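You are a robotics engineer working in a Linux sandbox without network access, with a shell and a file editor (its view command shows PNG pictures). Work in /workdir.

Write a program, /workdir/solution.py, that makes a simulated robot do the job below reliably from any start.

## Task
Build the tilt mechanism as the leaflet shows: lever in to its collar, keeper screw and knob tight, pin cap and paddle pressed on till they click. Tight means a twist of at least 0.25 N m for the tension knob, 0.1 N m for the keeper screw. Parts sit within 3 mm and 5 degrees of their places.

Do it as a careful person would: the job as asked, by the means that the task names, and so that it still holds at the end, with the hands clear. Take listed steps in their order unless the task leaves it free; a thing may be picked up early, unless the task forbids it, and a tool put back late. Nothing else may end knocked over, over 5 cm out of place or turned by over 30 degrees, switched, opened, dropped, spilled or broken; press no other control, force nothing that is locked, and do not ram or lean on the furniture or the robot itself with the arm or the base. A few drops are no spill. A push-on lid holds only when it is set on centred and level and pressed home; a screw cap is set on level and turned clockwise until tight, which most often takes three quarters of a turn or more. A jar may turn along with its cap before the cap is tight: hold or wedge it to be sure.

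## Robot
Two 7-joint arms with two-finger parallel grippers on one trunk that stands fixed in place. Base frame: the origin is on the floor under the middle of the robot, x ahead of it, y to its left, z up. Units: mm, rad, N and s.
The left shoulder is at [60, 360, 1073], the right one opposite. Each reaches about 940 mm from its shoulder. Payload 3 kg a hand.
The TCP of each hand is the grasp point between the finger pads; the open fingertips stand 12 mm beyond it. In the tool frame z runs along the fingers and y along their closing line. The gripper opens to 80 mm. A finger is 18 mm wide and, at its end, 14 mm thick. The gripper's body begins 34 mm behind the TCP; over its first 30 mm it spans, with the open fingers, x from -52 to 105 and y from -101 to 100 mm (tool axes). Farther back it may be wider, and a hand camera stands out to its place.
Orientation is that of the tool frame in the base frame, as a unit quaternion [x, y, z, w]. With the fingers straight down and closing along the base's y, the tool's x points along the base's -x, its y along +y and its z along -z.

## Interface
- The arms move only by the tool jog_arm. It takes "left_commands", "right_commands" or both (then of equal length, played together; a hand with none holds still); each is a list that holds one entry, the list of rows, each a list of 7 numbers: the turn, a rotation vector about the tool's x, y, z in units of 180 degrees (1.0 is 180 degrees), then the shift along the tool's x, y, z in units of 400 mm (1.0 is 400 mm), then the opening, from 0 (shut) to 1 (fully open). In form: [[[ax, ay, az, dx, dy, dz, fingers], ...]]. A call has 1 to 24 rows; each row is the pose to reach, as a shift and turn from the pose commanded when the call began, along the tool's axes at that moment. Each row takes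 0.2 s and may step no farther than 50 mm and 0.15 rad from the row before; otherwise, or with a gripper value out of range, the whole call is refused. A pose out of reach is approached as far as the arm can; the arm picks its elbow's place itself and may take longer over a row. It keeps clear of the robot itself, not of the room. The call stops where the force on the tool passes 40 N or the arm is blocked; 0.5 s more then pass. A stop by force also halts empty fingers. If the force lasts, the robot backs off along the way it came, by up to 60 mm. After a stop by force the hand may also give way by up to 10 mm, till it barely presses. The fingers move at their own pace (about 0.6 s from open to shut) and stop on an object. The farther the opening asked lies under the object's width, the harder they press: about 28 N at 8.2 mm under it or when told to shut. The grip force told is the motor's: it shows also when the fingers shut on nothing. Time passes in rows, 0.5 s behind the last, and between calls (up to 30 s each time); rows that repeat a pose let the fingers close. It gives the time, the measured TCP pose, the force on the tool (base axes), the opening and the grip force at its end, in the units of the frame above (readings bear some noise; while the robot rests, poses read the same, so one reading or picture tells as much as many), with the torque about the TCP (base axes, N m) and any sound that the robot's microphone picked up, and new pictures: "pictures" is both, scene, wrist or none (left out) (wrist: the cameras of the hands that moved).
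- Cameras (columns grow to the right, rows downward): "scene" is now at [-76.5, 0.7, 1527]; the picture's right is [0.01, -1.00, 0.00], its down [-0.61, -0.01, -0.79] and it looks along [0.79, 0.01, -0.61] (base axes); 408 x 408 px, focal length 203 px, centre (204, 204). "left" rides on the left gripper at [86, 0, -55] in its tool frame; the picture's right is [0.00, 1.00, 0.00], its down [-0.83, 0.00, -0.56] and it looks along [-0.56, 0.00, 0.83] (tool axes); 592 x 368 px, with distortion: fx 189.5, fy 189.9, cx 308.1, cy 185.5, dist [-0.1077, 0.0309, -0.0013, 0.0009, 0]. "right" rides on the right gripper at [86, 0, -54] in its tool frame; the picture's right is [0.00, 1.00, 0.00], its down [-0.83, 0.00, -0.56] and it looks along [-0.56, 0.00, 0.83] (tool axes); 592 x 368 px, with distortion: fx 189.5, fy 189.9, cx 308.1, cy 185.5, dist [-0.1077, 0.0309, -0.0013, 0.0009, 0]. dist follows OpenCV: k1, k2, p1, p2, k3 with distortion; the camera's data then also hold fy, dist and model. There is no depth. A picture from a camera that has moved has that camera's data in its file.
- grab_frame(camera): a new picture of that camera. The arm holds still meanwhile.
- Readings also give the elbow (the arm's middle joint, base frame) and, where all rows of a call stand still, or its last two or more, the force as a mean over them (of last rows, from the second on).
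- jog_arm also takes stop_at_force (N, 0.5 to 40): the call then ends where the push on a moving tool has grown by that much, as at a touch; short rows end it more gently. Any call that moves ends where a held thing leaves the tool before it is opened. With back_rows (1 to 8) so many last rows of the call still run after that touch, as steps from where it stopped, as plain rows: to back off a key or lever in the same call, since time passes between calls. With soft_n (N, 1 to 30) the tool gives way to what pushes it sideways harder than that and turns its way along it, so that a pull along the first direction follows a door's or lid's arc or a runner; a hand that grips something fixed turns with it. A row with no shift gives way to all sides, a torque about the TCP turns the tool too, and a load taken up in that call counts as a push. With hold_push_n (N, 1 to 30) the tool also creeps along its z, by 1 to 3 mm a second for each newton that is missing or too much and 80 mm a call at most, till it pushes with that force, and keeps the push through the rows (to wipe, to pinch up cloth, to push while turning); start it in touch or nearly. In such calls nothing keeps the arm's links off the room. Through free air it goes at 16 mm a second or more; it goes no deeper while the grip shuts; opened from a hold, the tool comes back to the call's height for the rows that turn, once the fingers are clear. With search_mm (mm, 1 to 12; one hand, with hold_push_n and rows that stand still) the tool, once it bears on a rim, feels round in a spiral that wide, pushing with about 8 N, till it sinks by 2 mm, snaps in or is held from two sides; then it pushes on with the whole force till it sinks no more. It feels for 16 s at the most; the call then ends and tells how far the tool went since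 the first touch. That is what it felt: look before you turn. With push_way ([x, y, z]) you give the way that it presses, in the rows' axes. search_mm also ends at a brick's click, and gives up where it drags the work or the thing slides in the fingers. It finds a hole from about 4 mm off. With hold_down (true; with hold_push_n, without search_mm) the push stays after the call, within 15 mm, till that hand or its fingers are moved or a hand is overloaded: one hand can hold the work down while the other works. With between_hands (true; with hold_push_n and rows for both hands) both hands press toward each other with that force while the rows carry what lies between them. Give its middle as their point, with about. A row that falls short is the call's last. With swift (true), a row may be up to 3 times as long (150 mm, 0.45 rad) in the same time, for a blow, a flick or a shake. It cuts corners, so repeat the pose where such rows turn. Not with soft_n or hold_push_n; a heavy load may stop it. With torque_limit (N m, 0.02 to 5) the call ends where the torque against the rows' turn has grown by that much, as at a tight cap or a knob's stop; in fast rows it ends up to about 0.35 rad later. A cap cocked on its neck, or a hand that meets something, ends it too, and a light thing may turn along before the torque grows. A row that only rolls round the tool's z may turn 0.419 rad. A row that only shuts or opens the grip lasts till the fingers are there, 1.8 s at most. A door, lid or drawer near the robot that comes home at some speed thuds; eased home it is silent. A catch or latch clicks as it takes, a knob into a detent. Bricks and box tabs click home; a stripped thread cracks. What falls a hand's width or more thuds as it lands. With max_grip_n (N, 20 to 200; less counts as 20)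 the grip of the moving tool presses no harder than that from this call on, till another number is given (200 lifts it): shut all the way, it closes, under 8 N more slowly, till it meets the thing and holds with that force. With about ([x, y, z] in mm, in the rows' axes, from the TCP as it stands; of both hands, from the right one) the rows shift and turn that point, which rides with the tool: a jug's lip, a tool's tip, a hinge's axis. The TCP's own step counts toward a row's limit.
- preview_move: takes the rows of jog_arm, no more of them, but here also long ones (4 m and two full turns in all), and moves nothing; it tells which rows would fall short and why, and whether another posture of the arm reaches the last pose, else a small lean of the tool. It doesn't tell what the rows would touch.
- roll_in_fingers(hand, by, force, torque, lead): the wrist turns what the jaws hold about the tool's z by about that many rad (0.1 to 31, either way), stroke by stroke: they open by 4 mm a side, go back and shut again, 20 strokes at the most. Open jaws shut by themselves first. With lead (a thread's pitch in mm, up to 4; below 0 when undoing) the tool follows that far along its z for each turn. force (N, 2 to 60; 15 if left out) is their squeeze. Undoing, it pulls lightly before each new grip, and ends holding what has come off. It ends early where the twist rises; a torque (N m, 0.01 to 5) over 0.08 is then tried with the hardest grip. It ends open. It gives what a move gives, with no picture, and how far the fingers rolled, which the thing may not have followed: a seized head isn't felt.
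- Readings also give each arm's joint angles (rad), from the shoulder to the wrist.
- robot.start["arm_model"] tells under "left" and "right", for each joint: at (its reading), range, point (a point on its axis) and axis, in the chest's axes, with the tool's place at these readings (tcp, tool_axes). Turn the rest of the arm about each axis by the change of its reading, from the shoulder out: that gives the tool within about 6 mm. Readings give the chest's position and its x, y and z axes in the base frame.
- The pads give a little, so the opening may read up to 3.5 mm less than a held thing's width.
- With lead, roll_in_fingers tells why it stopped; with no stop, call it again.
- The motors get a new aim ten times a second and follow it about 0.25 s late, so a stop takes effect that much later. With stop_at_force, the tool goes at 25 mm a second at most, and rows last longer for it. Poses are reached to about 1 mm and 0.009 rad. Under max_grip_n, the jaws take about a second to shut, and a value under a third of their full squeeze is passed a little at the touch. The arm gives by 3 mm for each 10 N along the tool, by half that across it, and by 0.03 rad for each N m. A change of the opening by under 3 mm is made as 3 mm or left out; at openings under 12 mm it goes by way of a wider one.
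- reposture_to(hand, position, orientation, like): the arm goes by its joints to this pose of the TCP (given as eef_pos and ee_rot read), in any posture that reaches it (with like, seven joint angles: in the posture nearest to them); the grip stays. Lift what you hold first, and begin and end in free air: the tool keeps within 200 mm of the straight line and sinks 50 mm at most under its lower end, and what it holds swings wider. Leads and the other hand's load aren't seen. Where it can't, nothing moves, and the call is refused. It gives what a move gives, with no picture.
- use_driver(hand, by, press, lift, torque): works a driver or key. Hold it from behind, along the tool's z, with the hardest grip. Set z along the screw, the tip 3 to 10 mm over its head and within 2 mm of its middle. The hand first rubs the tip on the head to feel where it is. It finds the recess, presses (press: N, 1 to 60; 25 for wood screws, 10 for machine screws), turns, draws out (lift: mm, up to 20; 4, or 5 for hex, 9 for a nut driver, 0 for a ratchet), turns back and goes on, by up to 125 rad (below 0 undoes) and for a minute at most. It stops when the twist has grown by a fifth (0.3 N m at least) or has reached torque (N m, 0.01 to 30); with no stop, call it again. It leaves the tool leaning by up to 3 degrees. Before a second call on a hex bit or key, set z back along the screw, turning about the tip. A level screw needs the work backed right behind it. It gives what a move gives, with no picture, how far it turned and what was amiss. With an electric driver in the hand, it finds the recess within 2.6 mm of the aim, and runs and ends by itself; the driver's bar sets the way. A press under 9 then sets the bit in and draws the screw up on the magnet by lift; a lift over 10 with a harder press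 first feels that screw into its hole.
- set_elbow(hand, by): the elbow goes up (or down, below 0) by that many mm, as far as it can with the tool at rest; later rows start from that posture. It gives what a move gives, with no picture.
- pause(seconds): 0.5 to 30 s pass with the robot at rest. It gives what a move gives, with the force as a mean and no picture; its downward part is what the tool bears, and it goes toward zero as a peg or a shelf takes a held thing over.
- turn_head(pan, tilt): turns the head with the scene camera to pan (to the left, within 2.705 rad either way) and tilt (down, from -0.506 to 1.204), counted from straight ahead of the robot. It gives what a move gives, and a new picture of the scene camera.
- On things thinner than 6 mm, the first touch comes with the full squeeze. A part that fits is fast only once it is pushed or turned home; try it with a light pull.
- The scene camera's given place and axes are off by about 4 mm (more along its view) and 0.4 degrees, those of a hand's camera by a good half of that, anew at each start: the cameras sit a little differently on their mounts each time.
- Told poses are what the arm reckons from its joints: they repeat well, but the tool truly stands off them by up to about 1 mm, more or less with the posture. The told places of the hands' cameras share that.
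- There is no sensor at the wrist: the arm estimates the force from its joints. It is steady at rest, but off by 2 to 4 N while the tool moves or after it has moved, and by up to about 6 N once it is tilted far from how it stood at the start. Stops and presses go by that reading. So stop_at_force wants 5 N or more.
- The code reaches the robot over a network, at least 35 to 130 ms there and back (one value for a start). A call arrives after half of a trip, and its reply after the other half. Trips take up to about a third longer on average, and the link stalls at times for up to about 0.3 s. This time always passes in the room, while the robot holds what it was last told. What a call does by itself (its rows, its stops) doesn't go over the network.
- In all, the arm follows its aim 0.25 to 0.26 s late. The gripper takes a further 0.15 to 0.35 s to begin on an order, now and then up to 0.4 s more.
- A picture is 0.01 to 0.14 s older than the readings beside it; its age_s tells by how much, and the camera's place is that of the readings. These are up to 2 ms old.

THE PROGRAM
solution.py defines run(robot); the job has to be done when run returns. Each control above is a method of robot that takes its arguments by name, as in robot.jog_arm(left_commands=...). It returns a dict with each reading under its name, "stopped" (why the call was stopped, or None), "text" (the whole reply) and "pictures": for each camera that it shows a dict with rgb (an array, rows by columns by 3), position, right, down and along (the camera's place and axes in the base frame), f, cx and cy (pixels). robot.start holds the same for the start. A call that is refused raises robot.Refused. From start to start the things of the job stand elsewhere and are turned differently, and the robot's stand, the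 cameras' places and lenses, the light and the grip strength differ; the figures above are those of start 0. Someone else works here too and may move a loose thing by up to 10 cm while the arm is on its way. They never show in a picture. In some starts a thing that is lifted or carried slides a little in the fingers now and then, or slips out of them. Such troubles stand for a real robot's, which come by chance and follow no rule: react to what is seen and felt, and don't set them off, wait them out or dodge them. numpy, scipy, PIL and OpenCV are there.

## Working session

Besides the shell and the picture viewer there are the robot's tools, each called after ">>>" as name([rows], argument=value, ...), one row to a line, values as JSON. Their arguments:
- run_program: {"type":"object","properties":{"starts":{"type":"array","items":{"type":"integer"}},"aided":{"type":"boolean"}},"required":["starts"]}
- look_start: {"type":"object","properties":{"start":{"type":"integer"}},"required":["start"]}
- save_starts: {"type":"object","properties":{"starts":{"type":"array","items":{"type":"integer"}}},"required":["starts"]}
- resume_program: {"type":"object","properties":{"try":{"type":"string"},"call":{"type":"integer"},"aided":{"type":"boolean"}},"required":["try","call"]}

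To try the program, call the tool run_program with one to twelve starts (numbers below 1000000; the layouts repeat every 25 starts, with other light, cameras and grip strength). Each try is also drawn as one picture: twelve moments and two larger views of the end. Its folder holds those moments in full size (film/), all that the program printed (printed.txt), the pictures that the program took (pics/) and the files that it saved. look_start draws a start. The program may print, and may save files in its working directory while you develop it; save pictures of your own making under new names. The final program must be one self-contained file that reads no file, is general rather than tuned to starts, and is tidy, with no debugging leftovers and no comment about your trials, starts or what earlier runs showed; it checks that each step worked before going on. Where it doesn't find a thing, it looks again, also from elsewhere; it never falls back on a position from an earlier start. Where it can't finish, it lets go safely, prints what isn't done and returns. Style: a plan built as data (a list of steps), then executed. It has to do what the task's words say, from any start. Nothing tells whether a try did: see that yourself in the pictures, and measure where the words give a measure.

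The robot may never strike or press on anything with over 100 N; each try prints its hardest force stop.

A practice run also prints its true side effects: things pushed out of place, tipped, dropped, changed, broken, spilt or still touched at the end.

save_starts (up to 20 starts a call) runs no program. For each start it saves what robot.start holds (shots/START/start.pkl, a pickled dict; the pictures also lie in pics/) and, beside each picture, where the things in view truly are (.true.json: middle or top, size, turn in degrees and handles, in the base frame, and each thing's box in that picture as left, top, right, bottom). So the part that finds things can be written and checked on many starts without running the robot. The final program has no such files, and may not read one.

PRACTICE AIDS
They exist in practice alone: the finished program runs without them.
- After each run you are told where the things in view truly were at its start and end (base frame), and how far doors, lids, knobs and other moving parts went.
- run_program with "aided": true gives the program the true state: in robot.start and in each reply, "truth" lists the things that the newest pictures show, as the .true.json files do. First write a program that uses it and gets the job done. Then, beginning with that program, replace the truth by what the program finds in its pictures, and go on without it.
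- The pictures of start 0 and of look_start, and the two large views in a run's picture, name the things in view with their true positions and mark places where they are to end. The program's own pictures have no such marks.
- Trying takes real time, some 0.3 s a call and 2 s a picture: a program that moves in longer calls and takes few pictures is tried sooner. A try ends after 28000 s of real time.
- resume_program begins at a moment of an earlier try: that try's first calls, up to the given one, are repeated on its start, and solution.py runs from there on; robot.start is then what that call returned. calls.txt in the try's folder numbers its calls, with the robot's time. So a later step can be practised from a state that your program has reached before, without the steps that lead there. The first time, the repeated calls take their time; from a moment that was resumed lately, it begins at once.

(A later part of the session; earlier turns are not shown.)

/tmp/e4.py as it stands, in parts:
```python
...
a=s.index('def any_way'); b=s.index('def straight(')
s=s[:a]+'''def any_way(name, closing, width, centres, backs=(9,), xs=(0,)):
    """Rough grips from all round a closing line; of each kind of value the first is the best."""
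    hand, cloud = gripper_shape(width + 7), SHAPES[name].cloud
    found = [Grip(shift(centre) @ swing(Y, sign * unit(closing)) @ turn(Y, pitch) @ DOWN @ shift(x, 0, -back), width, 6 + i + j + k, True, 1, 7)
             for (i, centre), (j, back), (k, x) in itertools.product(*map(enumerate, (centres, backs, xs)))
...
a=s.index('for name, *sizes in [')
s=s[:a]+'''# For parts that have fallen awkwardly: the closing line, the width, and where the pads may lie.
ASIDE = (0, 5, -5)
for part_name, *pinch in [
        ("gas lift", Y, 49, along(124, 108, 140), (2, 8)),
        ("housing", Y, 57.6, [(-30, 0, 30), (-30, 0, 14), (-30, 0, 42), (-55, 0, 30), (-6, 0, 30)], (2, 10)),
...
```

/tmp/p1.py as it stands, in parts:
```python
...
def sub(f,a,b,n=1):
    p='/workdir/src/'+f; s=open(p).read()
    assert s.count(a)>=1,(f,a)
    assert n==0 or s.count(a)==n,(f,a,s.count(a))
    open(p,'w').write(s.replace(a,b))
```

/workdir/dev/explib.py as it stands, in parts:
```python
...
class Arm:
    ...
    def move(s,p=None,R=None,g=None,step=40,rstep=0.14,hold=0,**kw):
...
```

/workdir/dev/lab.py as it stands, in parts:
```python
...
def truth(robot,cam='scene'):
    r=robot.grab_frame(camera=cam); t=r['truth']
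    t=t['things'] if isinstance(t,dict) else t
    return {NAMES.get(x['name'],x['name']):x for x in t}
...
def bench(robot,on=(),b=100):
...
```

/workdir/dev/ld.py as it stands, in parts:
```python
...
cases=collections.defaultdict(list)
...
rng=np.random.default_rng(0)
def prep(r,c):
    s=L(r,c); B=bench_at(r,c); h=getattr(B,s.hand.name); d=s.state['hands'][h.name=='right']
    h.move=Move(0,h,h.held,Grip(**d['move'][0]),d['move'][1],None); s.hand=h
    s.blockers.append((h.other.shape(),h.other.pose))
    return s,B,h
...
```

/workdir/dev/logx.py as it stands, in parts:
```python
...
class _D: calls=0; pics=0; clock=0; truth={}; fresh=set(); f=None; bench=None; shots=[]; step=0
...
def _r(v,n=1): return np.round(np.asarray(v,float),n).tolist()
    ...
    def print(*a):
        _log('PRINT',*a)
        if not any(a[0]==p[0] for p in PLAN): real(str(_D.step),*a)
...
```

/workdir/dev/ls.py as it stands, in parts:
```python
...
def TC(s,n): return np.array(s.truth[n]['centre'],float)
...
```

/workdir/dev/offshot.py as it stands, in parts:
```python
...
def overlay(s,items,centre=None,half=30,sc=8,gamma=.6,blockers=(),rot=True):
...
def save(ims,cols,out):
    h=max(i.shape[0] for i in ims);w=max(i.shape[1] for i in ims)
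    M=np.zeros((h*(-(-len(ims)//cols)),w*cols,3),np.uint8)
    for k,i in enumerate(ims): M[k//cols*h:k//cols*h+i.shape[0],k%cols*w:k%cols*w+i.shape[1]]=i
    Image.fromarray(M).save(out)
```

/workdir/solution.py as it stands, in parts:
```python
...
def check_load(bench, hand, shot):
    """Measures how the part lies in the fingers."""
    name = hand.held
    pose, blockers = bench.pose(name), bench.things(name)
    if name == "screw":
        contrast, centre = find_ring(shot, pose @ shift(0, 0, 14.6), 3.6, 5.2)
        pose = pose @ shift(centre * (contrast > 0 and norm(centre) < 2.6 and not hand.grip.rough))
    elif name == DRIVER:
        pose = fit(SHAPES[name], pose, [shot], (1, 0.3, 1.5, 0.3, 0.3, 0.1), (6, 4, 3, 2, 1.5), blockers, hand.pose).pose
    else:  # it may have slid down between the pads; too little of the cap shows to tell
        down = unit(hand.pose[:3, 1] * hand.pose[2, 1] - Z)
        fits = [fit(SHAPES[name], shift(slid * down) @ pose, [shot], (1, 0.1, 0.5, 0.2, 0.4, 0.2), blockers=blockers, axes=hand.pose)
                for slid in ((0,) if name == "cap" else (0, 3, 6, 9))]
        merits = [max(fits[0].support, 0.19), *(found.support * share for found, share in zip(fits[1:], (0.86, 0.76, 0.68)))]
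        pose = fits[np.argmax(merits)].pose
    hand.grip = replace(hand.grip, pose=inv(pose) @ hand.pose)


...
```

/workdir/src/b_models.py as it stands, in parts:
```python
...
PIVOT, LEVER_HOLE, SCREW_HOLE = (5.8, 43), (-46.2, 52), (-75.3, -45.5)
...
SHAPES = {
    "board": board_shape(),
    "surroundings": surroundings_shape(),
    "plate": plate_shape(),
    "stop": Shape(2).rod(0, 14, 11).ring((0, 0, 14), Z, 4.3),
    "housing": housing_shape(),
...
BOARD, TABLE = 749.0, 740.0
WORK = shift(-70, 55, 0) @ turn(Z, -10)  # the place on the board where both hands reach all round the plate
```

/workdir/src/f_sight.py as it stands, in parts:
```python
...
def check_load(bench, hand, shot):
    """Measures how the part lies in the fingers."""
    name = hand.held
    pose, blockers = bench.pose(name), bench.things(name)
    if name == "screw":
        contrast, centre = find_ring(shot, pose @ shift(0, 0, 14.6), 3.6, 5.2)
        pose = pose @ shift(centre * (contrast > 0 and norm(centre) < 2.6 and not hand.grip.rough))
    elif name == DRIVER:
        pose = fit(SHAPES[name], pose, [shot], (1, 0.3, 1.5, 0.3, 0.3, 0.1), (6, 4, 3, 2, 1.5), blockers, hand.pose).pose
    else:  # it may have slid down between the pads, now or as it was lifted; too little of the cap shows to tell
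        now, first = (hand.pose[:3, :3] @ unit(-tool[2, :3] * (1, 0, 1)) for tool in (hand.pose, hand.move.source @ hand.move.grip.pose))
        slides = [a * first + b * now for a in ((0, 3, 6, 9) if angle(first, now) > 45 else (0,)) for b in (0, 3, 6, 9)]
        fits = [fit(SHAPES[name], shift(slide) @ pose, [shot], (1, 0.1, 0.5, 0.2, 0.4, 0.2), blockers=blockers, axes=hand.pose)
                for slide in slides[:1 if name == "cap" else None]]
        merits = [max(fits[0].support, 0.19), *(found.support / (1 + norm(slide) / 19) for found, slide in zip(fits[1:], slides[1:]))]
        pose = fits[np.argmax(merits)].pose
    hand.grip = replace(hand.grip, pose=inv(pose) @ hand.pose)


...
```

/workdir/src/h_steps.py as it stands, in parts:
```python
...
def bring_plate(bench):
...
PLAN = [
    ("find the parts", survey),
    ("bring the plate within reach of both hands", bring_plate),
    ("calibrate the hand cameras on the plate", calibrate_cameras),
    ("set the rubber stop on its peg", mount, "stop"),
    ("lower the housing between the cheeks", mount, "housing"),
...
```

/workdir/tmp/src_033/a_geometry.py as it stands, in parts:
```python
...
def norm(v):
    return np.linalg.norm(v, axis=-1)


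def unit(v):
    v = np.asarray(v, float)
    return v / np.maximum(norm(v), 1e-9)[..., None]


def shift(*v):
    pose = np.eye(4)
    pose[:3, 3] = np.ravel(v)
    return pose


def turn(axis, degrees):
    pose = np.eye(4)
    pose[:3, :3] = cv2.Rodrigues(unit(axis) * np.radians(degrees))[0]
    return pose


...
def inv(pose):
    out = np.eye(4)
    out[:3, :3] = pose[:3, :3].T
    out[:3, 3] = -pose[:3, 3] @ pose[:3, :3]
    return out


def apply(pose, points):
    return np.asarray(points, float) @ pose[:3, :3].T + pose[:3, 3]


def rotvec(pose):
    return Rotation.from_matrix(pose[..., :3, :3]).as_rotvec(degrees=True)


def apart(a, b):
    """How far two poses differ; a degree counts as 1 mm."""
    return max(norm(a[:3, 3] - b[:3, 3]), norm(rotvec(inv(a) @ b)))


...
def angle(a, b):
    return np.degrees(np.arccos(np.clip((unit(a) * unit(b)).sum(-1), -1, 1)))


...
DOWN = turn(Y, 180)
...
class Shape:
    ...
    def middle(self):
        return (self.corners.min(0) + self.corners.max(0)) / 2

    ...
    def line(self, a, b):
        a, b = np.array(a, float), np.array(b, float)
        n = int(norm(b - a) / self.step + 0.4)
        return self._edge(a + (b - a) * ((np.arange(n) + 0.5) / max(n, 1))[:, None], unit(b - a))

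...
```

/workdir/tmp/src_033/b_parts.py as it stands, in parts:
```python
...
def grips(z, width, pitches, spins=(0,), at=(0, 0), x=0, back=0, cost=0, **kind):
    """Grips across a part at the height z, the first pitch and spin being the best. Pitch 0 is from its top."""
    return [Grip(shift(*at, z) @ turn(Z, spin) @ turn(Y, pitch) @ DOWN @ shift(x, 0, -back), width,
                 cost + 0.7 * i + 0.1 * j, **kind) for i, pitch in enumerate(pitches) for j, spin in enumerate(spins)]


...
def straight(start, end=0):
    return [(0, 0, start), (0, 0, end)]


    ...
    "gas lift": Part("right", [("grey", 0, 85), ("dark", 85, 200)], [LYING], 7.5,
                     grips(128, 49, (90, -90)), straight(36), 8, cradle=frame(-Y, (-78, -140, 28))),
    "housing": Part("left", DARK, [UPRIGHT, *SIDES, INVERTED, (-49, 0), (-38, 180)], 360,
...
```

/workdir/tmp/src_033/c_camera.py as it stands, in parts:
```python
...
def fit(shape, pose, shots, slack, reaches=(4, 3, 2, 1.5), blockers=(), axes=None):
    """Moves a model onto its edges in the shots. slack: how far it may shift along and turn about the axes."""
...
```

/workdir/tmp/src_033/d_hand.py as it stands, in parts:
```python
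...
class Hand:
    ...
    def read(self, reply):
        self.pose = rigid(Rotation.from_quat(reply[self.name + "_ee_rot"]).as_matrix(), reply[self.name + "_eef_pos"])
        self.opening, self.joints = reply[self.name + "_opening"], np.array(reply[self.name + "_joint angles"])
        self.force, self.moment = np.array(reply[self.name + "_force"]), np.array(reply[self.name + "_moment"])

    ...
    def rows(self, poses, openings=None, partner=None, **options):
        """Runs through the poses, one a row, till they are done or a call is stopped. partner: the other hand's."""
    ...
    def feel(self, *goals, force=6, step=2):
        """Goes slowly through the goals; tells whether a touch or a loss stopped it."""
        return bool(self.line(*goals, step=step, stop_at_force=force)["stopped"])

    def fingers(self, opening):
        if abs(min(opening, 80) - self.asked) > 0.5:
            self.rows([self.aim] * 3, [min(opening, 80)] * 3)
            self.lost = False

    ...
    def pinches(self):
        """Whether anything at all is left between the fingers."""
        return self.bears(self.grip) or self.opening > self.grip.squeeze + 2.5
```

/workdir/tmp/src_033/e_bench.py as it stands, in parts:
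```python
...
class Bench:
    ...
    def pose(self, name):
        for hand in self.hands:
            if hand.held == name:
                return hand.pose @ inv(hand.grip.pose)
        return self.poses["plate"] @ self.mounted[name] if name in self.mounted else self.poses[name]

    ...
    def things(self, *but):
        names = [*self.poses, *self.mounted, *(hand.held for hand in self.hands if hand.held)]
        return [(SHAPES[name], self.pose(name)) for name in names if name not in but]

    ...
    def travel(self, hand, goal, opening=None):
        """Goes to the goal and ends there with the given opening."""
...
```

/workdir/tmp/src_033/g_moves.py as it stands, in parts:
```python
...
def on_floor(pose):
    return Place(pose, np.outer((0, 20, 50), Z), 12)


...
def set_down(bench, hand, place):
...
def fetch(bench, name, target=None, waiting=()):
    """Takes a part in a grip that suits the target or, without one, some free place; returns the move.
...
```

```bash
cd /workdir; cat > /tmp/a.py <<'E'
import sys; sys.argv=['x','0']
exec(open('/workdir/dev/ld.py').read())
ims=[]
for r,c in (('038_start26',524),('038_start33',584),('031_start9',588),('038_start34',568)):
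    s,B,h=prep(r,c); p=B.pose('gas lift'); p=shift(TC(s,'gas lift')-B.middle('gas lift'))@p
    f=fit(SHAPES['gas lift'],p,[s],(1,.1,.5,.2,.4,.2),blockers=B.things('gas lift'),axes=h.pose)
    print(r,s.truth['gas lift'],f.support,f.count,(f.pose-p)[:3,3])
    ims.append(overlay(s,[(SHAPES['gas lift'],p)],centre=apply(p,(0,0,170)),half=120,sc=2.3,rot=False))
save(ims,2,'/workdir/tmp/a.png')
E
python3 /tmp/a.py 2>&1 | tail -5; sed -n '/def outline/,/^def /p' src/c_camera.py
```

```text
038_start26 {'name': 'short gas lift', 'centre': [667.0, 177.0, 956.0], 'size': [50.0, 49.0, 200.0], 'yaw': 11.0, 'tilt': 0, 'foot_top_z': [856.0, 1056.0]} 0.41662937659383215 61 [-0.4  0.1  0.1]
038_start33 {'name': 'short gas lift', 'centre': [670.0, 157.0, 957.0], 'size': [50.0, 49.0, 200.0], 'yaw': 12.0, 'tilt': 1, 'foot_top_z': [857.0, 1058.0]} 0.35236716910785415 61 [-0.  -0.  -0.8]
031_start9 {'name': 'short gas lift', 'centre': [668.0, 107.0, 955.0], 'size': [50.0, 49.0, 200.0], 'yaw': -2.0, 'tilt': 0, 'foot_top_z': [855.0, 1056.0]} 0.18195683764471743 61 [-0.   0.   0.9]
038_start34 {'name': 'short gas lift', 'centre': [677.0, 104.0, 950.0], 'size': [50.0, 49.0, 200.0], 'yaw': 1.0, 'tilt': 2, 'foot_top_z': [849.0, 1051.0]} 0.20517586720595718 90 [-0.3  0.2 -1.2]
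    def outline(self, shape, pose, blockers=(), everything=False):
        """The model's visible edge points, their pixels and the edges' normals in the picture."""
        points, tangents = shape.edges(apply(inv(pose), self.camera[:3, 3]))
        points, tangents = apply(pose, points), tangents @ pose[:3, :3].T
        if not everything:
            seen = self.sees(points, blockers)
            points, tangents = points[seen], tangents[seen]
        pixels = self.project(points)
        along = unit(self.project(points + 0.1 * tangents) - pixels)
        return points, pixels, along[:, ::-1] * (-1, 1)

    def along_edges(self, shape, pose, moves):
        """How many of the model's edge points have an edge of their direction, for each move in the picture."""
        eye = apply(inv(pose), self.camera[:3, 3])
        points, tangents = shape.edges(eye)
        pixels = self.project(apply(pose, points))
        x, y = unit(self.project(apply(pose, points + 0.1 * tangents)) - pixels).T
        wanted = np.c_[x * x - y * y, 2 * x * y] * norm(np.cross(tangents, unit(eye)))[:, None]
        return (self.sample(self.grain, pixels + moves) * wanted).sum((-1, -2))

    def match(self, shape, pose, reach, blockers=(), everything=False):
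        """Looks across each model edge for the picture's edge.

        Returns the points, the pixels that each moves across its edge per mm, the edge's offset and its weight.
        """
        points, pixels, normals = self.outline(shape, pose, blockers, everything)
        if not len(points):
            return points, points, np.zeros(0), np.zeros(0)
        steps = np.arange(-reach - 1, reach + 1.01, 0.5)
        across = pixels[:, None] + normals[:, None] * steps[:, None]
        along = (normals[:, ::-1] * (1, -1))[:, None]
        profile = sum(self.sample(self.smooth, across + k * along, cv2.INTER_CUBIC) for k in (-1, 0, 1)) / 3
        slope, steps = norm(profile[:, 2:] - profile[:, :-2]), steps[1:-1]
        middle = slope[:, 1:-1]
        peaks = (middle > slope[:, :-2]) & (middle >= slope[:, 2:])
        merit = peaks * np.sqrt(middle) * np.exp(-0.85 * (steps[1:-1] / reach) ** 2)
        i, j = np.arange(len(points)), merit.argmax(1) + 1
        a, b, c = slope[i, j - 1], slope[i, j], slope[i, j + 1]
        offsets = steps[j] + np.clip(0.25 * (a - c) / np.minimum(a - 2 * b + c, -1e-6), -0.5, 0.5)
        gains = np.stack([((self.project(points + 0.1 * axis) - pixels) * normals).sum(1) * 10 for axis in np.eye(3)], 1)
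        return points, gains, offsets, np.clip((b - 5) / 20, 0, 1) * peaks.any(1)


def leverage(points, gains, axes):
```

View /workdir/tmp/a.png

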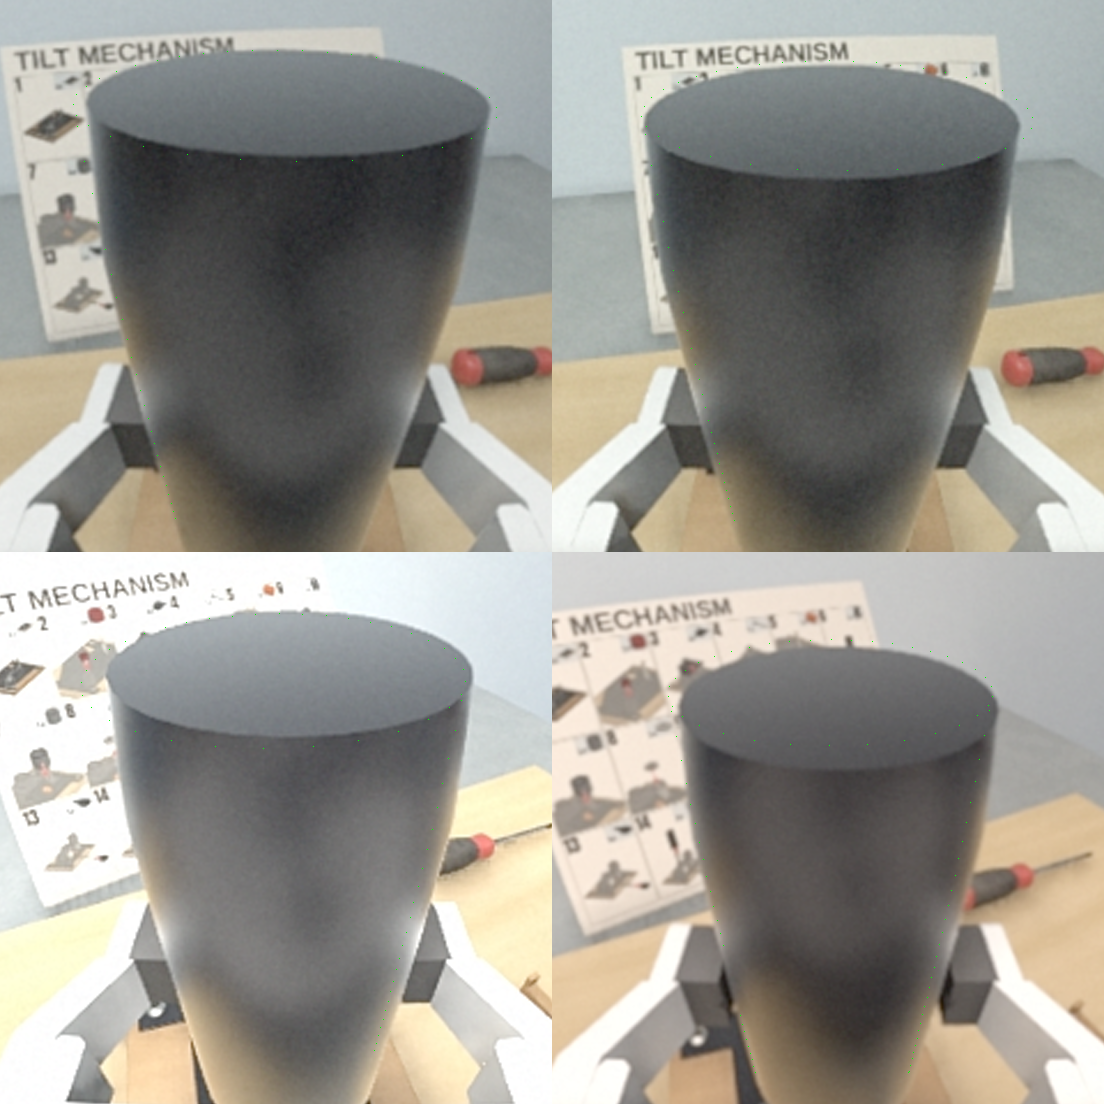

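```bash
cd /workdir; cat > /tmp/a.py <<'E'
import sys; sys.argv=['x','0']
exec(open('/workdir/dev/ld.py').read())
name='gas lift'
P=[prep(r,c) for r,c in cases[name]]
for slack,reaches in (((4,.3,4,.3,.7,.3),(20,14,9,6,4,3,2)),((4,.3,4,.3,.4,.3),(28,20,14,9,6,4,3)),((4,.5,4,.5,1.5,.5),(24,24,16,10,6,4,3))):
    R=[];rng=np.random.default_rng(1)
    for (s,B,h),(r,c) in zip(P,cases[name]):
        p=B.pose(name); T=TC(s,name); row=[]; tips=[]
        for a,b in ((0,0),(rng.uniform(3,8),0),(0,rng.uniform(3,8)),(rng.uniform(2,6),rng.uniform(2,6))):
            q=shift(h.pose[:3,:3]@(a,0,-b))@p
            f=fit(SHAPES[name],q,[s],slack,reaches,B.things(name),h.pose)
            row.append(norm(apply(f.pose,SHAPES[name].middle)-T)); tips.append(f.pose[:3,3])
            if not a and not b: f0=f
        e=h.pose[:3,:3].T@(apply(f0.pose,SHAPES[name].middle)-T); e0=h.pose[:3,:3].T@(B.middle(name)-T)
        R.append([*e0,*e,*row,norm(np.array(tips)-tips[0]).max(),rotvec(inv(h.pose)@f0.pose@inv(p)@h.pose)[1],f0.support])
        if norm(e0)>4: print(r,c,np.round(R[-1],1))
    R=np.array(R); g=R[norm(R[:,:3])<4]; print(len(g),'mean',g.mean(0).round(2)); print('   sd',g.std(0).round(2)); print('  max',abs(g).max(0).round(1))
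E
python3 /tmp/a.py 2>&1 | tail -30
```

```text
038_start34 568 [ 5.9  1.1 -8.3 -0.3  1.1 -4.6  4.8 12.1 17.3 11.9 12.7 -0.1  0.4]
038_start34 599 [ 6.5  0.6 -8.5  0.5  0.6 -4.8  4.8 12.4  4.9 16.7 13.7  0.2  0.3]
21 mean [-0.1  0.1  0.5 -0.5  0.1  0.1  2.5  4.8  2.7  3.5  5.7  0.1  0.5]
   sd [1.  1.  1.  0.8 1.1 2.2 0.9 2.5 1.2 1.8 2.7 0.6 0.2]
  max [ 1.9  1.9  3.1  2.1  1.9  4.1  4.3 10.4  5.6  7.9  9.6  2.2  0.9]
038_start34 568 [ 5.9  1.1 -8.3 -0.4  1.1 -4.5  4.6 12.   6.8 12.2 11.6 -0.1  0.4]
038_start34 599 [ 6.5  0.6 -8.5  0.5  0.5 -4.7  4.8 12.4  4.8  9.5 10.9  0.1  0.3]
21 mean [-0.1  0.1  0.5 -0.6  0.  -0.   2.4  4.   2.4  2.9  3.6  0.   0.5]
   sd [1.  1.  1.  0.7 1.  2.2 1.1 3.  1.3 1.2 3.4 0.3 0.2]
  max [ 1.9  1.9  3.1  2.1  1.9  5.7  5.8 15.7  6.8  5.5 12.7  0.7  0.9]
038_start34 568 [ 5.9  1.1 -8.3 -0.5  1.1 -4.5  4.6 12.   9.7 12.1 11.6 -0.1  0.4]
038_start34 599 [ 6.5  0.6 -8.5  0.2  0.9 -3.2  3.3 12.8  3.4 31.2 29.9  1.5  0.4]
21 mean [-0.1  0.1  0.5 -0.6  0.   0.4  2.2  5.2  2.4  4.8 13.1  0.1  0.6]
   sd [1.  1.  1.  0.7 1.1 1.9 0.8 3.  1.2 2.8 8.2 0.8 0.2]
  max [ 1.9  1.9  3.1  2.1  2.1  4.   4.1 11.3  4.9 12.2 25.9  3.3  0.9]
```

```bash
cd /workdir; cat > /tmp/e.py <<'E'
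exec(open('/tmp/p1.py').read())
sub('f_sight.py','''    else:  # it may have slid down between the pads, now or as it was lifted; too little of the cap shows to tell
        now, first = (hand.pose[:3, :3] @ unit(-tool[2, :3] * (1, 0, 1)) for tool in (hand.pose, hand.move.source @ hand.move.grip.pose))
        slides = [a * first + b * now for a in ((0, 3, 6, 9) if angle(first, now) > 45 else (0,)) for b in (0, 3, 6, 9)]
        fits = [fit(SHAPES[name], shift(slide) @ pose, [shot], (1, 0.1, 0.5, 0.2, 0.4, 0.2), blockers=blockers, axes=hand.pose)
                for slide in slides[:1 if name == "cap" else None]]
        merits = [max(fits[0].support, 0.19), *(found.support / (1 + norm(slide) / 19) for found, slide in zip(fits[1:], slides[1:]))]
        pose = fits[np.argmax(merits)].pose
''','''    else:  # it may have slid down between the pads; too little of the cap shows to tell
        down = unit(hand.pose[:3, 1] * hand.pose[2, 1] - Z)
        fits = [fit(SHAPES[name], shift(slid * down) @ pose, [shot], (1, 0.1, 0.5, 0.2, 0.4, 0.2), blockers=blockers, axes=hand.pose)
                for slid in ((0,) if name == "cap" else (0, 3, 6, 9))]
        merits = [max(fits[0].support, 0.19), *(found.support * share for found, share in zip(fits[1:], (0.86, 0.76, 0.68)))]
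        pose = fits[np.argmax(merits)].pose
''')
sub('b_parts.py','grips(128, 49, (90, -90)), straight(36)','grips(128, 49, (90, -90)) + grips(137, 49, (90, -90), cost=1.5), straight(36)')
sub('d_hand.py','''        """Whether anything at all is left between the fingers."""
''','''        """Whether anything at all is left between the fingers once they have come to rest."""
        self.rows([self.aim] * 6)
''')
E
python3 /tmp/e.py; cat dev/dry.py | head -120; cat dev/dryall.sh; cat dev/lab_rock.py
```

```text
"""dry run with an ideal robot and ideal sight: python3 dev/dry.py [-v] STARTS"""
exec(open('/workdir/dev/base.py').read())
V='-v' in sys.argv; SEED=int(os.environ.get('SEED',0))
class Mock:
    class Refused(Exception): pass
    def __init__(s,st):
        s.start=pickle.load(open(f'/workdir/shots/{st}/start.pkl','rb')); s.h={n:Hand(s,n) for n in('left','right')}
        s.t=s.n=s.pics=0; s.width={'left':0,'right':0}; s.both=0; s.drove=0; s.short=0
    def reply(s,stopped=None,text='',**more):
        r={'stopped':stopped,'text':text,'clock':s.t,'pictures':{},**more}; s.n+=1
        for n,h in s.h.items():
            r.update({n+'_eef_pos':h.pose[:3,3],n+'_ee_rot':Rotation.from_matrix(h.pose[:3,:3]).as_quat(),n+'_opening':h.opening,n+'_joint angles':h.joints,n+'_force':[0,0,0],n+'_moment':[0,0,0],n+'_grasp_force':0})
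        return r
    def jog_arm(s,left_commands=None,right_commands=None,**o):
        stopped=None; text=''
        for n,c in (('left',left_commands),('right',right_commands)):
            if not c: continue
            h=s.h[n]; base=last=h.pose; assert 1<=len(c[0])<=24; rows=c[0]
            if o.get('stop_at_force')==5 and h.opening<1: rows=rows[:5]; stopped='row %d touch'%len(rows)
            for k,row in enumerate(rows):
                row=np.array(row); p=base@twist(np.r_[row[3:6]*400,row[:3]*180])
                if n=='left' and o.get('stop_at_force')==5 and 28<h.opening<30 and s.B.left.held==DRIVER and p[2,3]-180<(810 if s.drove and norm(p[:2,3]-s.B.pose('screw')[:2,3])<20 else 749): stopped='row %d touch'%(k+1); break
                d=inv(last)@p; rv=rotvec(d)
                assert norm(d[:3,3])<=50.01 and norm(rv)<=8.59,(d,rv)
                s.t+=max(.2,norm(d[:3,3])/25) if 'stop_at_force' in o else .2
                q,ok=h.arm.solve(p[None],h.joints); h.joints=q[0]; last=p; h.pose=p if ok[0] else h.arm.forward(q)[0][0]; s.short+=not ok[0]
                if V and not ok[0]: print('  short',n,p[:3,3].round(),p[:3,2].round(2).tolist(),q[0].round(2).tolist(),round(apart(p,h.pose),1),[f.name for f in __import__('traceback').extract_stack()][3:-3])
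            if row[6]*80>h.opening+1: s.width[n]=s.width[n] if h.opening<1 else 0
            h.opening=max(row[6]*80,s.width[n])
        if left_commands and right_commands:
            s.both+=1; text='heard: snap' if s.both%4==3 else ''
        s.t+=.6; return s.reply(stopped,text)
    def grab_frame(s,camera):
        r=s.reply(); p=dict(s.start['pictures'][camera]); s.pics+=1
        c=s.h[camera].pose@s.h[camera].lens; p.update(position=c[:3,3],right=c[:3,0],down=c[:3,1],along=c[:3,2])
        r['pictures']={camera:p}; return r
    def roll_in_fingers(s,hand,**a):
        h=s.h[hand]; h.pose=h.pose@shift(0,0,7); s.t+=170; return s.reply('the twist rose',**{'fingers rolled':41})
    def reposture_to(s,hand,position,orientation,like):
        h=s.h[hand]; h.pose=rigid(Rotation.from_quat(orientation).as_matrix(),position); h.joints=np.array(like); s.t+=3; return s.reply()
    def use_driver(s,hand,**a):
        h=s.h[hand]; h.pose=h.pose@shift(0,0,8); s.drove=1; s.t+=145; return s.reply('the twist has grown',turned=38)
def fit(shape,pose,*a,**k): return Fit(pose,.7,200)
class Evidence:
    def __init__(s,*a): pass
    def weigh(s,n,f): return f
    def refit(s,n,p): return Fit(p,.7,200)
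    def examine(s,n,p):
        if n=='screw' and -.6<p[2,2]<0: p=shift(*apply(p,SHAPES[n].middle)[:2],float(floor(BOARDPOSE,p[:3,3])))@turn(Z,np.degrees(np.arctan2(p[1,2],p[0,2])))@resting(n,14,0)
        return Fit(p,.7,200)
    def search(s,*a): return []
calibrate=lambda h,s,p=None:p
def survey(b): b.poses['plate']=shift(790-b.poses['plate'][0,3],0,0)@b.poses['plate']
find_tip=lambda s,l:l*Z
open_end=lambda b,s,p:p
collar_end=lambda s,p:p
find_ring=lambda *a:(.3,np.zeros(3))
def dry(st):
    global pick,hand_over,BOARDPOSE
    M=Mock(st); B=M.B=Bench(M); log=[]; t0=time.time()
    B.poses=world(st,SEED); BOARDPOSE=B.board
    for h in B.hands: sethand(M.h[h.name],parked(h)); h.read(M.reply()); h.aim=h.pose
    _pick,_over=pick,hand_over
    def pick(b,m):
        i=PARTS[m.name].grips.index(m.grip) if m.grip in PARTS[m.name].grips else 999
        if V or i>1 or m.cost>6: log.append('%s:%s g%d c%.1f'%(m.name,m.hand.name[0],i,m.cost))
        f=m.hand.fingers
        def fingers(o):
            if o==m.grip.squeeze: M.width[m.hand.name]=m.grip.width
            f(o)
        m.hand.fingers=fingers
        try: _pick(b,m)
        finally: del m.hand.fingers
    def hand_over(b,g,c): M.width[g.other.name]=c[0].width; _over(b,g,c)
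    try:
        for title,action,*a in PLAN[1:]:
            t1,c1=time.time(),M.t
            try: action(B,*a)
            except Trouble as e:
                log.append('FAIL %s: %s'%(title,e)); pickle.dump((B.poses,B.mounted,[(h.pose,h.joints,h.held,h.grip,h.opening) for h in B.hands]),open(f'/workdir/tmp/dryfail{st}.pkl','wb'))
                if V: raise
                break
            if V: print('%-45s sim %4.0f cpu %4.1f'%(title,M.t-c1,time.time()-t1),log); log.clear()
    finally: pick,hand_over=_pick,_over
    print(st,'sim %.0f calls %d pics %d cpu %.0f short %d'%(M.t,M.n,M.pics,time.time()-t0,M.short),' | '.join(log),flush=True)
if __name__=='__main__':
    for st in [int(a) for a in sys.argv[1:] if a!='-v']: dry(st)
cd /workdir; export OMP_NUM_THREADS=1 OPENBLAS_NUM_THREADS=1
echo ${@:-$(seq 0 19)} | tr ' ' '\n' | xargs -P2 -n1 python3 dev/dry.py 2>&1 | sed 's/ calls [0-9]*//; s/ short 0//; s/ | paddle:r g[12] c[0-9.]*//; s/pin:l g2 c[0-9.]*//' | sort -n

def lab(bench):
    try:
        bring_plate(bench)
        hand, grip = bench.left, PARTS["plate"].grips[0]
        at = bench.poses["plate"]
        bench.travel(hand, shift(0, 0, 30) @ at @ grip.pose, 78)
        for yaw in (-13, -10, -7, -4):
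            row = []
            for dx in (-88, -80, -73, -66, -59, -52):
                new = bench.board @ shift(dx, 55, 0) @ turn(Z, yaw)
                hand.rows([shift(0, 0, 30) @ at @ grip.pose] * 3 + hand.route([at @ grip.pose], 8, start=shift(0, 0, 30) @ at @ grip.pose), None)
                hand.fingers(0)
                hand.line(shift(0, 0, 5) @ at @ grip.pose, shift(0, 0, 5) @ new @ grip.pose, new @ grip.pose, step=8, rest=1)
                hand.fingers(78); at = new
                hand.line(shift(0, 0, 30) @ at @ grip.pose, step=15)
                hand.fingers(0)
                tool = at @ shift(*SCREW_HOLE, 58 + 12.4) @ DOWN
                hand.line(shift(0, 0, 20) @ tool, shift(0, 0, 3) @ tool, step=15, rest=1)
                idle = hand.force
                hand.line(shift(0, 0, -5) @ tool, step=2, rest=1)
                row.append('%d: %.1f/%.0f' % (dx, hand.pose[2, 3] - tool[2, 3], (hand.force - idle)[2]))
                hand.line(shift(0, 0, 20) @ tool, shift(0, 0, 30) @ at @ grip.pose, step=20)
                hand.fingers(78)
            hand.look(); t = _D.truth['plate']
            print(yaw, row, t['centre'], t['yaw'])
    except Trouble as t:
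        print(t)
    raise SystemExit
PLAN[1] = ('lab', lab)
```

```bash
cd /workdir; cat > dev/lab_rock.py <<'E'

def lab(bench):
    global WORK
    try:
        for dx, yaw in ((-72, -5), (-70, -10), (-70, 0), (-78, -8), (-66, -4), (-50, -10), (-72, -5)):
            WORK = shift(dx, 55, 0) @ turn(Z, yaw)
            if apart(bench.poses["plate"], bench.board @ WORK) < 40:
                hand = fetch(bench, "plate", on_floor(bench.board @ WORK)).hand
                set_down(bench, hand, on_floor(bench.board @ WORK))
            bring_plate(bench)
            hand, at, row = bench.left, bench.poses["plate"], []
            t = _D.truth['plate']
            for spot in ((*SCREW_HOLE, 58), (-100, 45, 21)):
                tool = at @ shift(spot) @ shift(0, 0, 12.4) @ DOWN
                bench.travel(hand, shift(0, 0, 50) @ tool, 0)
                hand.line(shift(0, 0, 4) @ tool, step=10, rest=1)
                hand.feel(shift(0, 0, -6) @ tool, force=5, step=1)
                hand.line(shift(0, 0, 4) @ tool, step=10, rest=1)
                idle = hand.force
                for d in (-2, -5):
                    hand.line(shift(0, 0, d) @ tool, step=2, rest=2)
                    row.append('%.1f/%.0f' % (hand.pose[2, 3] - tool[2, 3], (hand.force - idle)[2]))
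                hand.line(shift(0, 0, 50) @ tool, step=20)
            print((dx, yaw), row, _r(apply(inv(bench.board), t['centre'])[:2], 0), t['yaw'])
    except Trouble as t:
        print(t)
    raise SystemExit
PLAN[1] = ('lab', lab)
E
sed -i 's/^WORK = shift(-70, 55, 0) @ turn(Z, -10)/WORK = shift(-72, 55, 0) @ turn(Z, -5)/' src/b_models.py; sh dev/build.sh dev/logx.py dev/lab_rock.py; ls tmp/cfg.json; (sh dev/dryall.sh > tmp/d1.txt 2>&1 &) ; sleep 1; echo started
```

```text
startedls: cannot access 'tmp/cfg.json': No such file or directory
```

>>> run_program(starts=[25,26], aided=true)

```text
start 25: the program ran to its end; ended at 435 s after 274 calls; force stops 12, the hardest at 54 N; side effects: none; picture: runs/047_start25/film.png
truly, at the start (base frame, mm): mechanism plate middle [790.0, 40.0, 790.0], turned -90.0 degrees; rubber stop middle [793.0, 190.0, 756.0], turned -55.0 degrees; rocker housing middle [883.0, 233.0, 787.0], turned 175.0 degrees; pivot pin middle [626.0, 321.0, 763.0], turned -180.0 degrees; tension spring middle [742.0, 238.0, 769.0], turned -172.0 degrees; spring sleeve middle [668.0, 465.0, 764.0], turned -113.0 degrees; spring washer middle [755.0, 325.0, 758.0], turned -90.0 degrees; height lever middle [621.0, -190.0, 763.0], turned -180.0 degrees; lever keeper middle [678.0, -375.0, 769.0], turned 100.0 degrees; short gas lift middle [682.0, -240.0, 777.0], turned 0.0 degrees; pin cap middle [793.0, -341.0, 757.0], turned -54.0 degrees; tension knob middle [799.0, 399.0, 770.0], turned 126.0 degrees; keeper screw middle [626.0, -462.0, 744.0], turned 16.0 degrees; height paddle middle [763.0, -249.0, 757.0], turned 97.0 degrees; cross screwdriver middle [835.0, -250.0, 764.0], turned -90.0 degrees;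 mechanism parts board middle [760.0, 0.0, 757.0], turned -90.0 degrees
truly, at the end (base frame, mm): mechanism plate middle [688.0, 54.0, 790.0], turned -95.0 degrees; rubber stop middle [794.0, 189.0, 756.0], turned -55.0 degrees; rocker housing middle [884.0, 233.0, 787.0], turned 175.0 degrees; pivot pin middle [627.0, 320.0, 763.0], turned -180.0 degrees; tension spring middle [743.0, 237.0, 769.0], turned -172.0 degrees; spring sleeve middle [669.0, 465.0, 764.0], turned -112.0 degrees; spring washer middle [756.0, 324.0, 758.0], turned -90.0 degrees; height lever middle [622.0, -191.0, 763.0], turned 180.0 degrees; lever keeper middle [679.0, -375.0, 769.0], turned 100.0 degrees; short gas lift middle [682.0, -241.0, 777.0], turned 0.0 degrees; pin cap middle [794.0, -342.0, 757.0], turned -54.0 degrees; tension knob middle [800.0, 398.0, 770.0], turned 126.0 degrees; keeper screw middle [626.0, -462.0, 744.0], turned 16.0 degrees; height paddle middle [764.0, -250.0, 757.0], turned 104.0 degrees; mechanism parts board middle [761.0, -1.0, 757.0], turned -90.0 degrees; cross screwdriver middle [836.0, -251.0, 764.0], turned -90.0 degrees
1 (-72, -5) ['1.4/8', '1.3/14', '14.1/14', '14.7/-14'] [-72.0, 55.0] -95.0
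1 (-70, -10) ['0.9/5', '0.3/9', '13.9/-18', '14.0/-19'] [-70.0, 55.0] -100.0
1 (-70, 0) ['2.3/9', '2.2/15', '15.0/-18', '15.3/-20'] [-70.0, 54.0] -90.0
1 (-78, -8) ['0.8/8', '0.7/15', '14.7/-20', '14.5/-20'] [-79.0, 55.0] -98.0
1 (-66, -4) ['2.3/9', '2.3/15', '14.2/-2', '13.9/22'] [-66.0, 55.0] -94.0
1 (-50, -10) ['2.4/8', '2.4/14', '14.2/13', '15.2/-18'] [-49.0, 54.0] -100.0
1 (-72, -5) ['2.0/8', '2.0/14', '14.6/11', '15.7/-19'] [-72.0, 54.0] -95.0
until

start 26: the program ran to its end; ended at 414 s after 274 calls; force stops 15, the hardest at 82 N; side effects: none; picture: runs/047_start26/film.png
truly, at the start (base frame, mm): mechanism plate middle [787.0, 156.0, 790.0], turned -91.0 degrees; rubber stop middle [672.0, 409.0, 756.0], turned 87.0 degrees; rocker housing middle [745.0, 308.0, 787.0], turned -94.0 degrees; pivot pin middle [628.0, 440.0, 763.0], turned 179.0 degrees; tension spring middle [833.0, 404.0, 769.0], turned -6.0 degrees; spring sleeve middle [731.0, 504.0, 767.0], turned -91.0 degrees; spring washer middle [757.0, 442.0, 758.0], turned -91.0 degrees; height lever middle [614.0, -71.0, 763.0], turned 179.0 degrees; lever keeper middle [735.0, -237.0, 769.0], turned -179.0 degrees; short gas lift middle [674.0, -122.0, 777.0], turned -1.0 degrees; pin cap middle [697.0, -251.0, 757.0], turned -127.0 degrees; tension knob middle [573.0, 552.0, 765.0], turned -74.0 degrees; keeper screw middle [664.0, -312.0, 753.0], turned 12.0 degrees; height paddle middle [755.0, -132.0, 757.0], turned 93.0 degrees; cross screwdriver middle [827.0, -135.0, 764.0], turned -91.0 degrees; mechanism parts board middle [756.0, 117.0, 757.0], turned -91.0 degrees
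truly, at the end (base frame, mm): mechanism plate middle [686.0, 174.0, 790.0], turned -97.0 degrees; rubber stop middle [673.0, 409.0, 756.0], turned 87.0 degrees; rocker housing middle [746.0, 307.0, 787.0], turned -94.0 degrees; pivot pin middle [629.0, 440.0, 763.0], turned 179.0 degrees; tension spring middle [834.0, 404.0, 769.0], turned -6.0 degrees; spring sleeve middle [733.0, 504.0, 767.0], turned -91.0 degrees; spring washer middle [758.0, 441.0, 758.0], turned -91.0 degrees; height lever middle [615.0, -71.0, 763.0], turned 179.0 degrees; lever keeper middle [736.0, -237.0, 769.0], turned -179.0 degrees; short gas lift middle [674.0, -122.0, 777.0], turned -1.0 degrees; pin cap middle [698.0, -252.0, 757.0], turned -127.0 degrees; tension knob middle [574.0, 552.0, 765.0], turned -74.0 degrees; keeper screw middle [665.0, -312.0, 753.0], turned 12.0 degrees; height paddle middle [756.0, -133.0, 757.0], turned 100.0 degrees; mechanism parts board middle [758.0, 116.0, 757.0], turned -91.0 degrees; cross screwdriver middle [828.0, -135.0, 764.0], turned -91.0 degrees
1 (-72, -5) ['3.1/11', '3.0/17', '15.7/-18', '15.8/-18'] [-72.0, 56.0] -96.0
1 (-70, -10) ['1.7/9', '1.6/15', '15.3/-20', '15.4/-20'] [-70.0, 56.0] -101.0
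1 (-70, 0) ['2.5/9', '2.4/15', '15.4/-19', '15.2/2'] [-70.0, 56.0] -91.0
1 (-78, -8) ['1.6/9', '1.6/14', '13.8/-24', '14.3/-1'] [-78.0, 56.0] -99.0
1 (-66, -4) ['2.5/9', '2.4/15', '14.5/-16', '14.9/-18'] [-66.0, 56.0] -95.0
1 (-50, -10) ['2.9/11', '2.9/17', '14.8/-18', '14.8/-20'] [-50.0, 55.0] -101.0
1 (-72, -5) ['0.6/-2', '0.3/11', '14.7/-20', '14.6/6'] [-72.0, 56.0] -96.0
until
```

```bash
cd /workdir; pkill -f dryall; pkill xargs; pkill -f dev/dry.py
sed -i 's/^WORK = shift(-72, 55, 0) @ turn(Z, -5).*/WORK = shift(-55, 55, 0) @ turn(Z, -10)  # here the plate has all its feet on the board, and both hands reach all round it/' src/b_models.py; grep -n "^WORK" src/b_models.py; sh dev/build.sh dev/logx.py; timeout 570 sh dev/dryall.sh > tmp/d1.txt 2>&1; cut -c1-170 tmp/d1.txt
```

```text
123:WORK = shift(-55, 55, 0) @ turn(Z, -10)  # here the plate has all its feet on the board, and both hands reach all round it
0 sim 1233 pics 108 cpu 32 housing:l g11 c2.7 | screw:r g999 c6.0
1 sim 1213 pics 108 cpu 31  | screw:r g999 c5.8
2 sim 1165 pics 103 cpu 34 cap:r g0 c8.0 | cap:r g5 c5.8
3 sim 1202 pics 105 cpu 33 paddle:r g2 c1.8
4 sim 1262 pics 114 cpu 34 stop:l g3 c2.5 | screw:r g7 c11.7
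5 sim 1275 pics 112 cpu 35 plate:l g3 c0.8 |  | screw:r g999 c9.5
6 sim 1205 pics 107 cpu 30 
7 sim 1233 pics 113 cpu 34 short 1 paddle:r g2 c1.5
8 sim 1212 pics 109 cpu 32 paddle:r g2 c1.6
9 sim 1198 pics 107 cpu 29 paddle:r g2 c1.5
10 sim 1305 pics 114 cpu 36  | screw:r g999 c5.4
11 sim 1283 pics 107 cpu 33 plate:l g2 c0.6
12 sim 1250 pics 112 cpu 38 stop:l g30 c9.0 |  | screw:r g999 c8.1
13 sim 1184 pics 103 cpu 30 plate:l g3 c1.0 | 
14 sim 1187 pics 107 cpu 29 
15 sim 1251 pics 114 cpu 38  | keeper:r g5 c3.6 | screw:r g999 c6.3
16 sim 1154 pics 99 cpu 29 
17 sim 1228 pics 108 cpu 37  | screw:r g1 c6.6
18 sim 1261 pics 116 cpu 37 screw:r g999 c4.9
19 sim 1175 pics 103 cpu 30 paddle:r g2 c1.6
```

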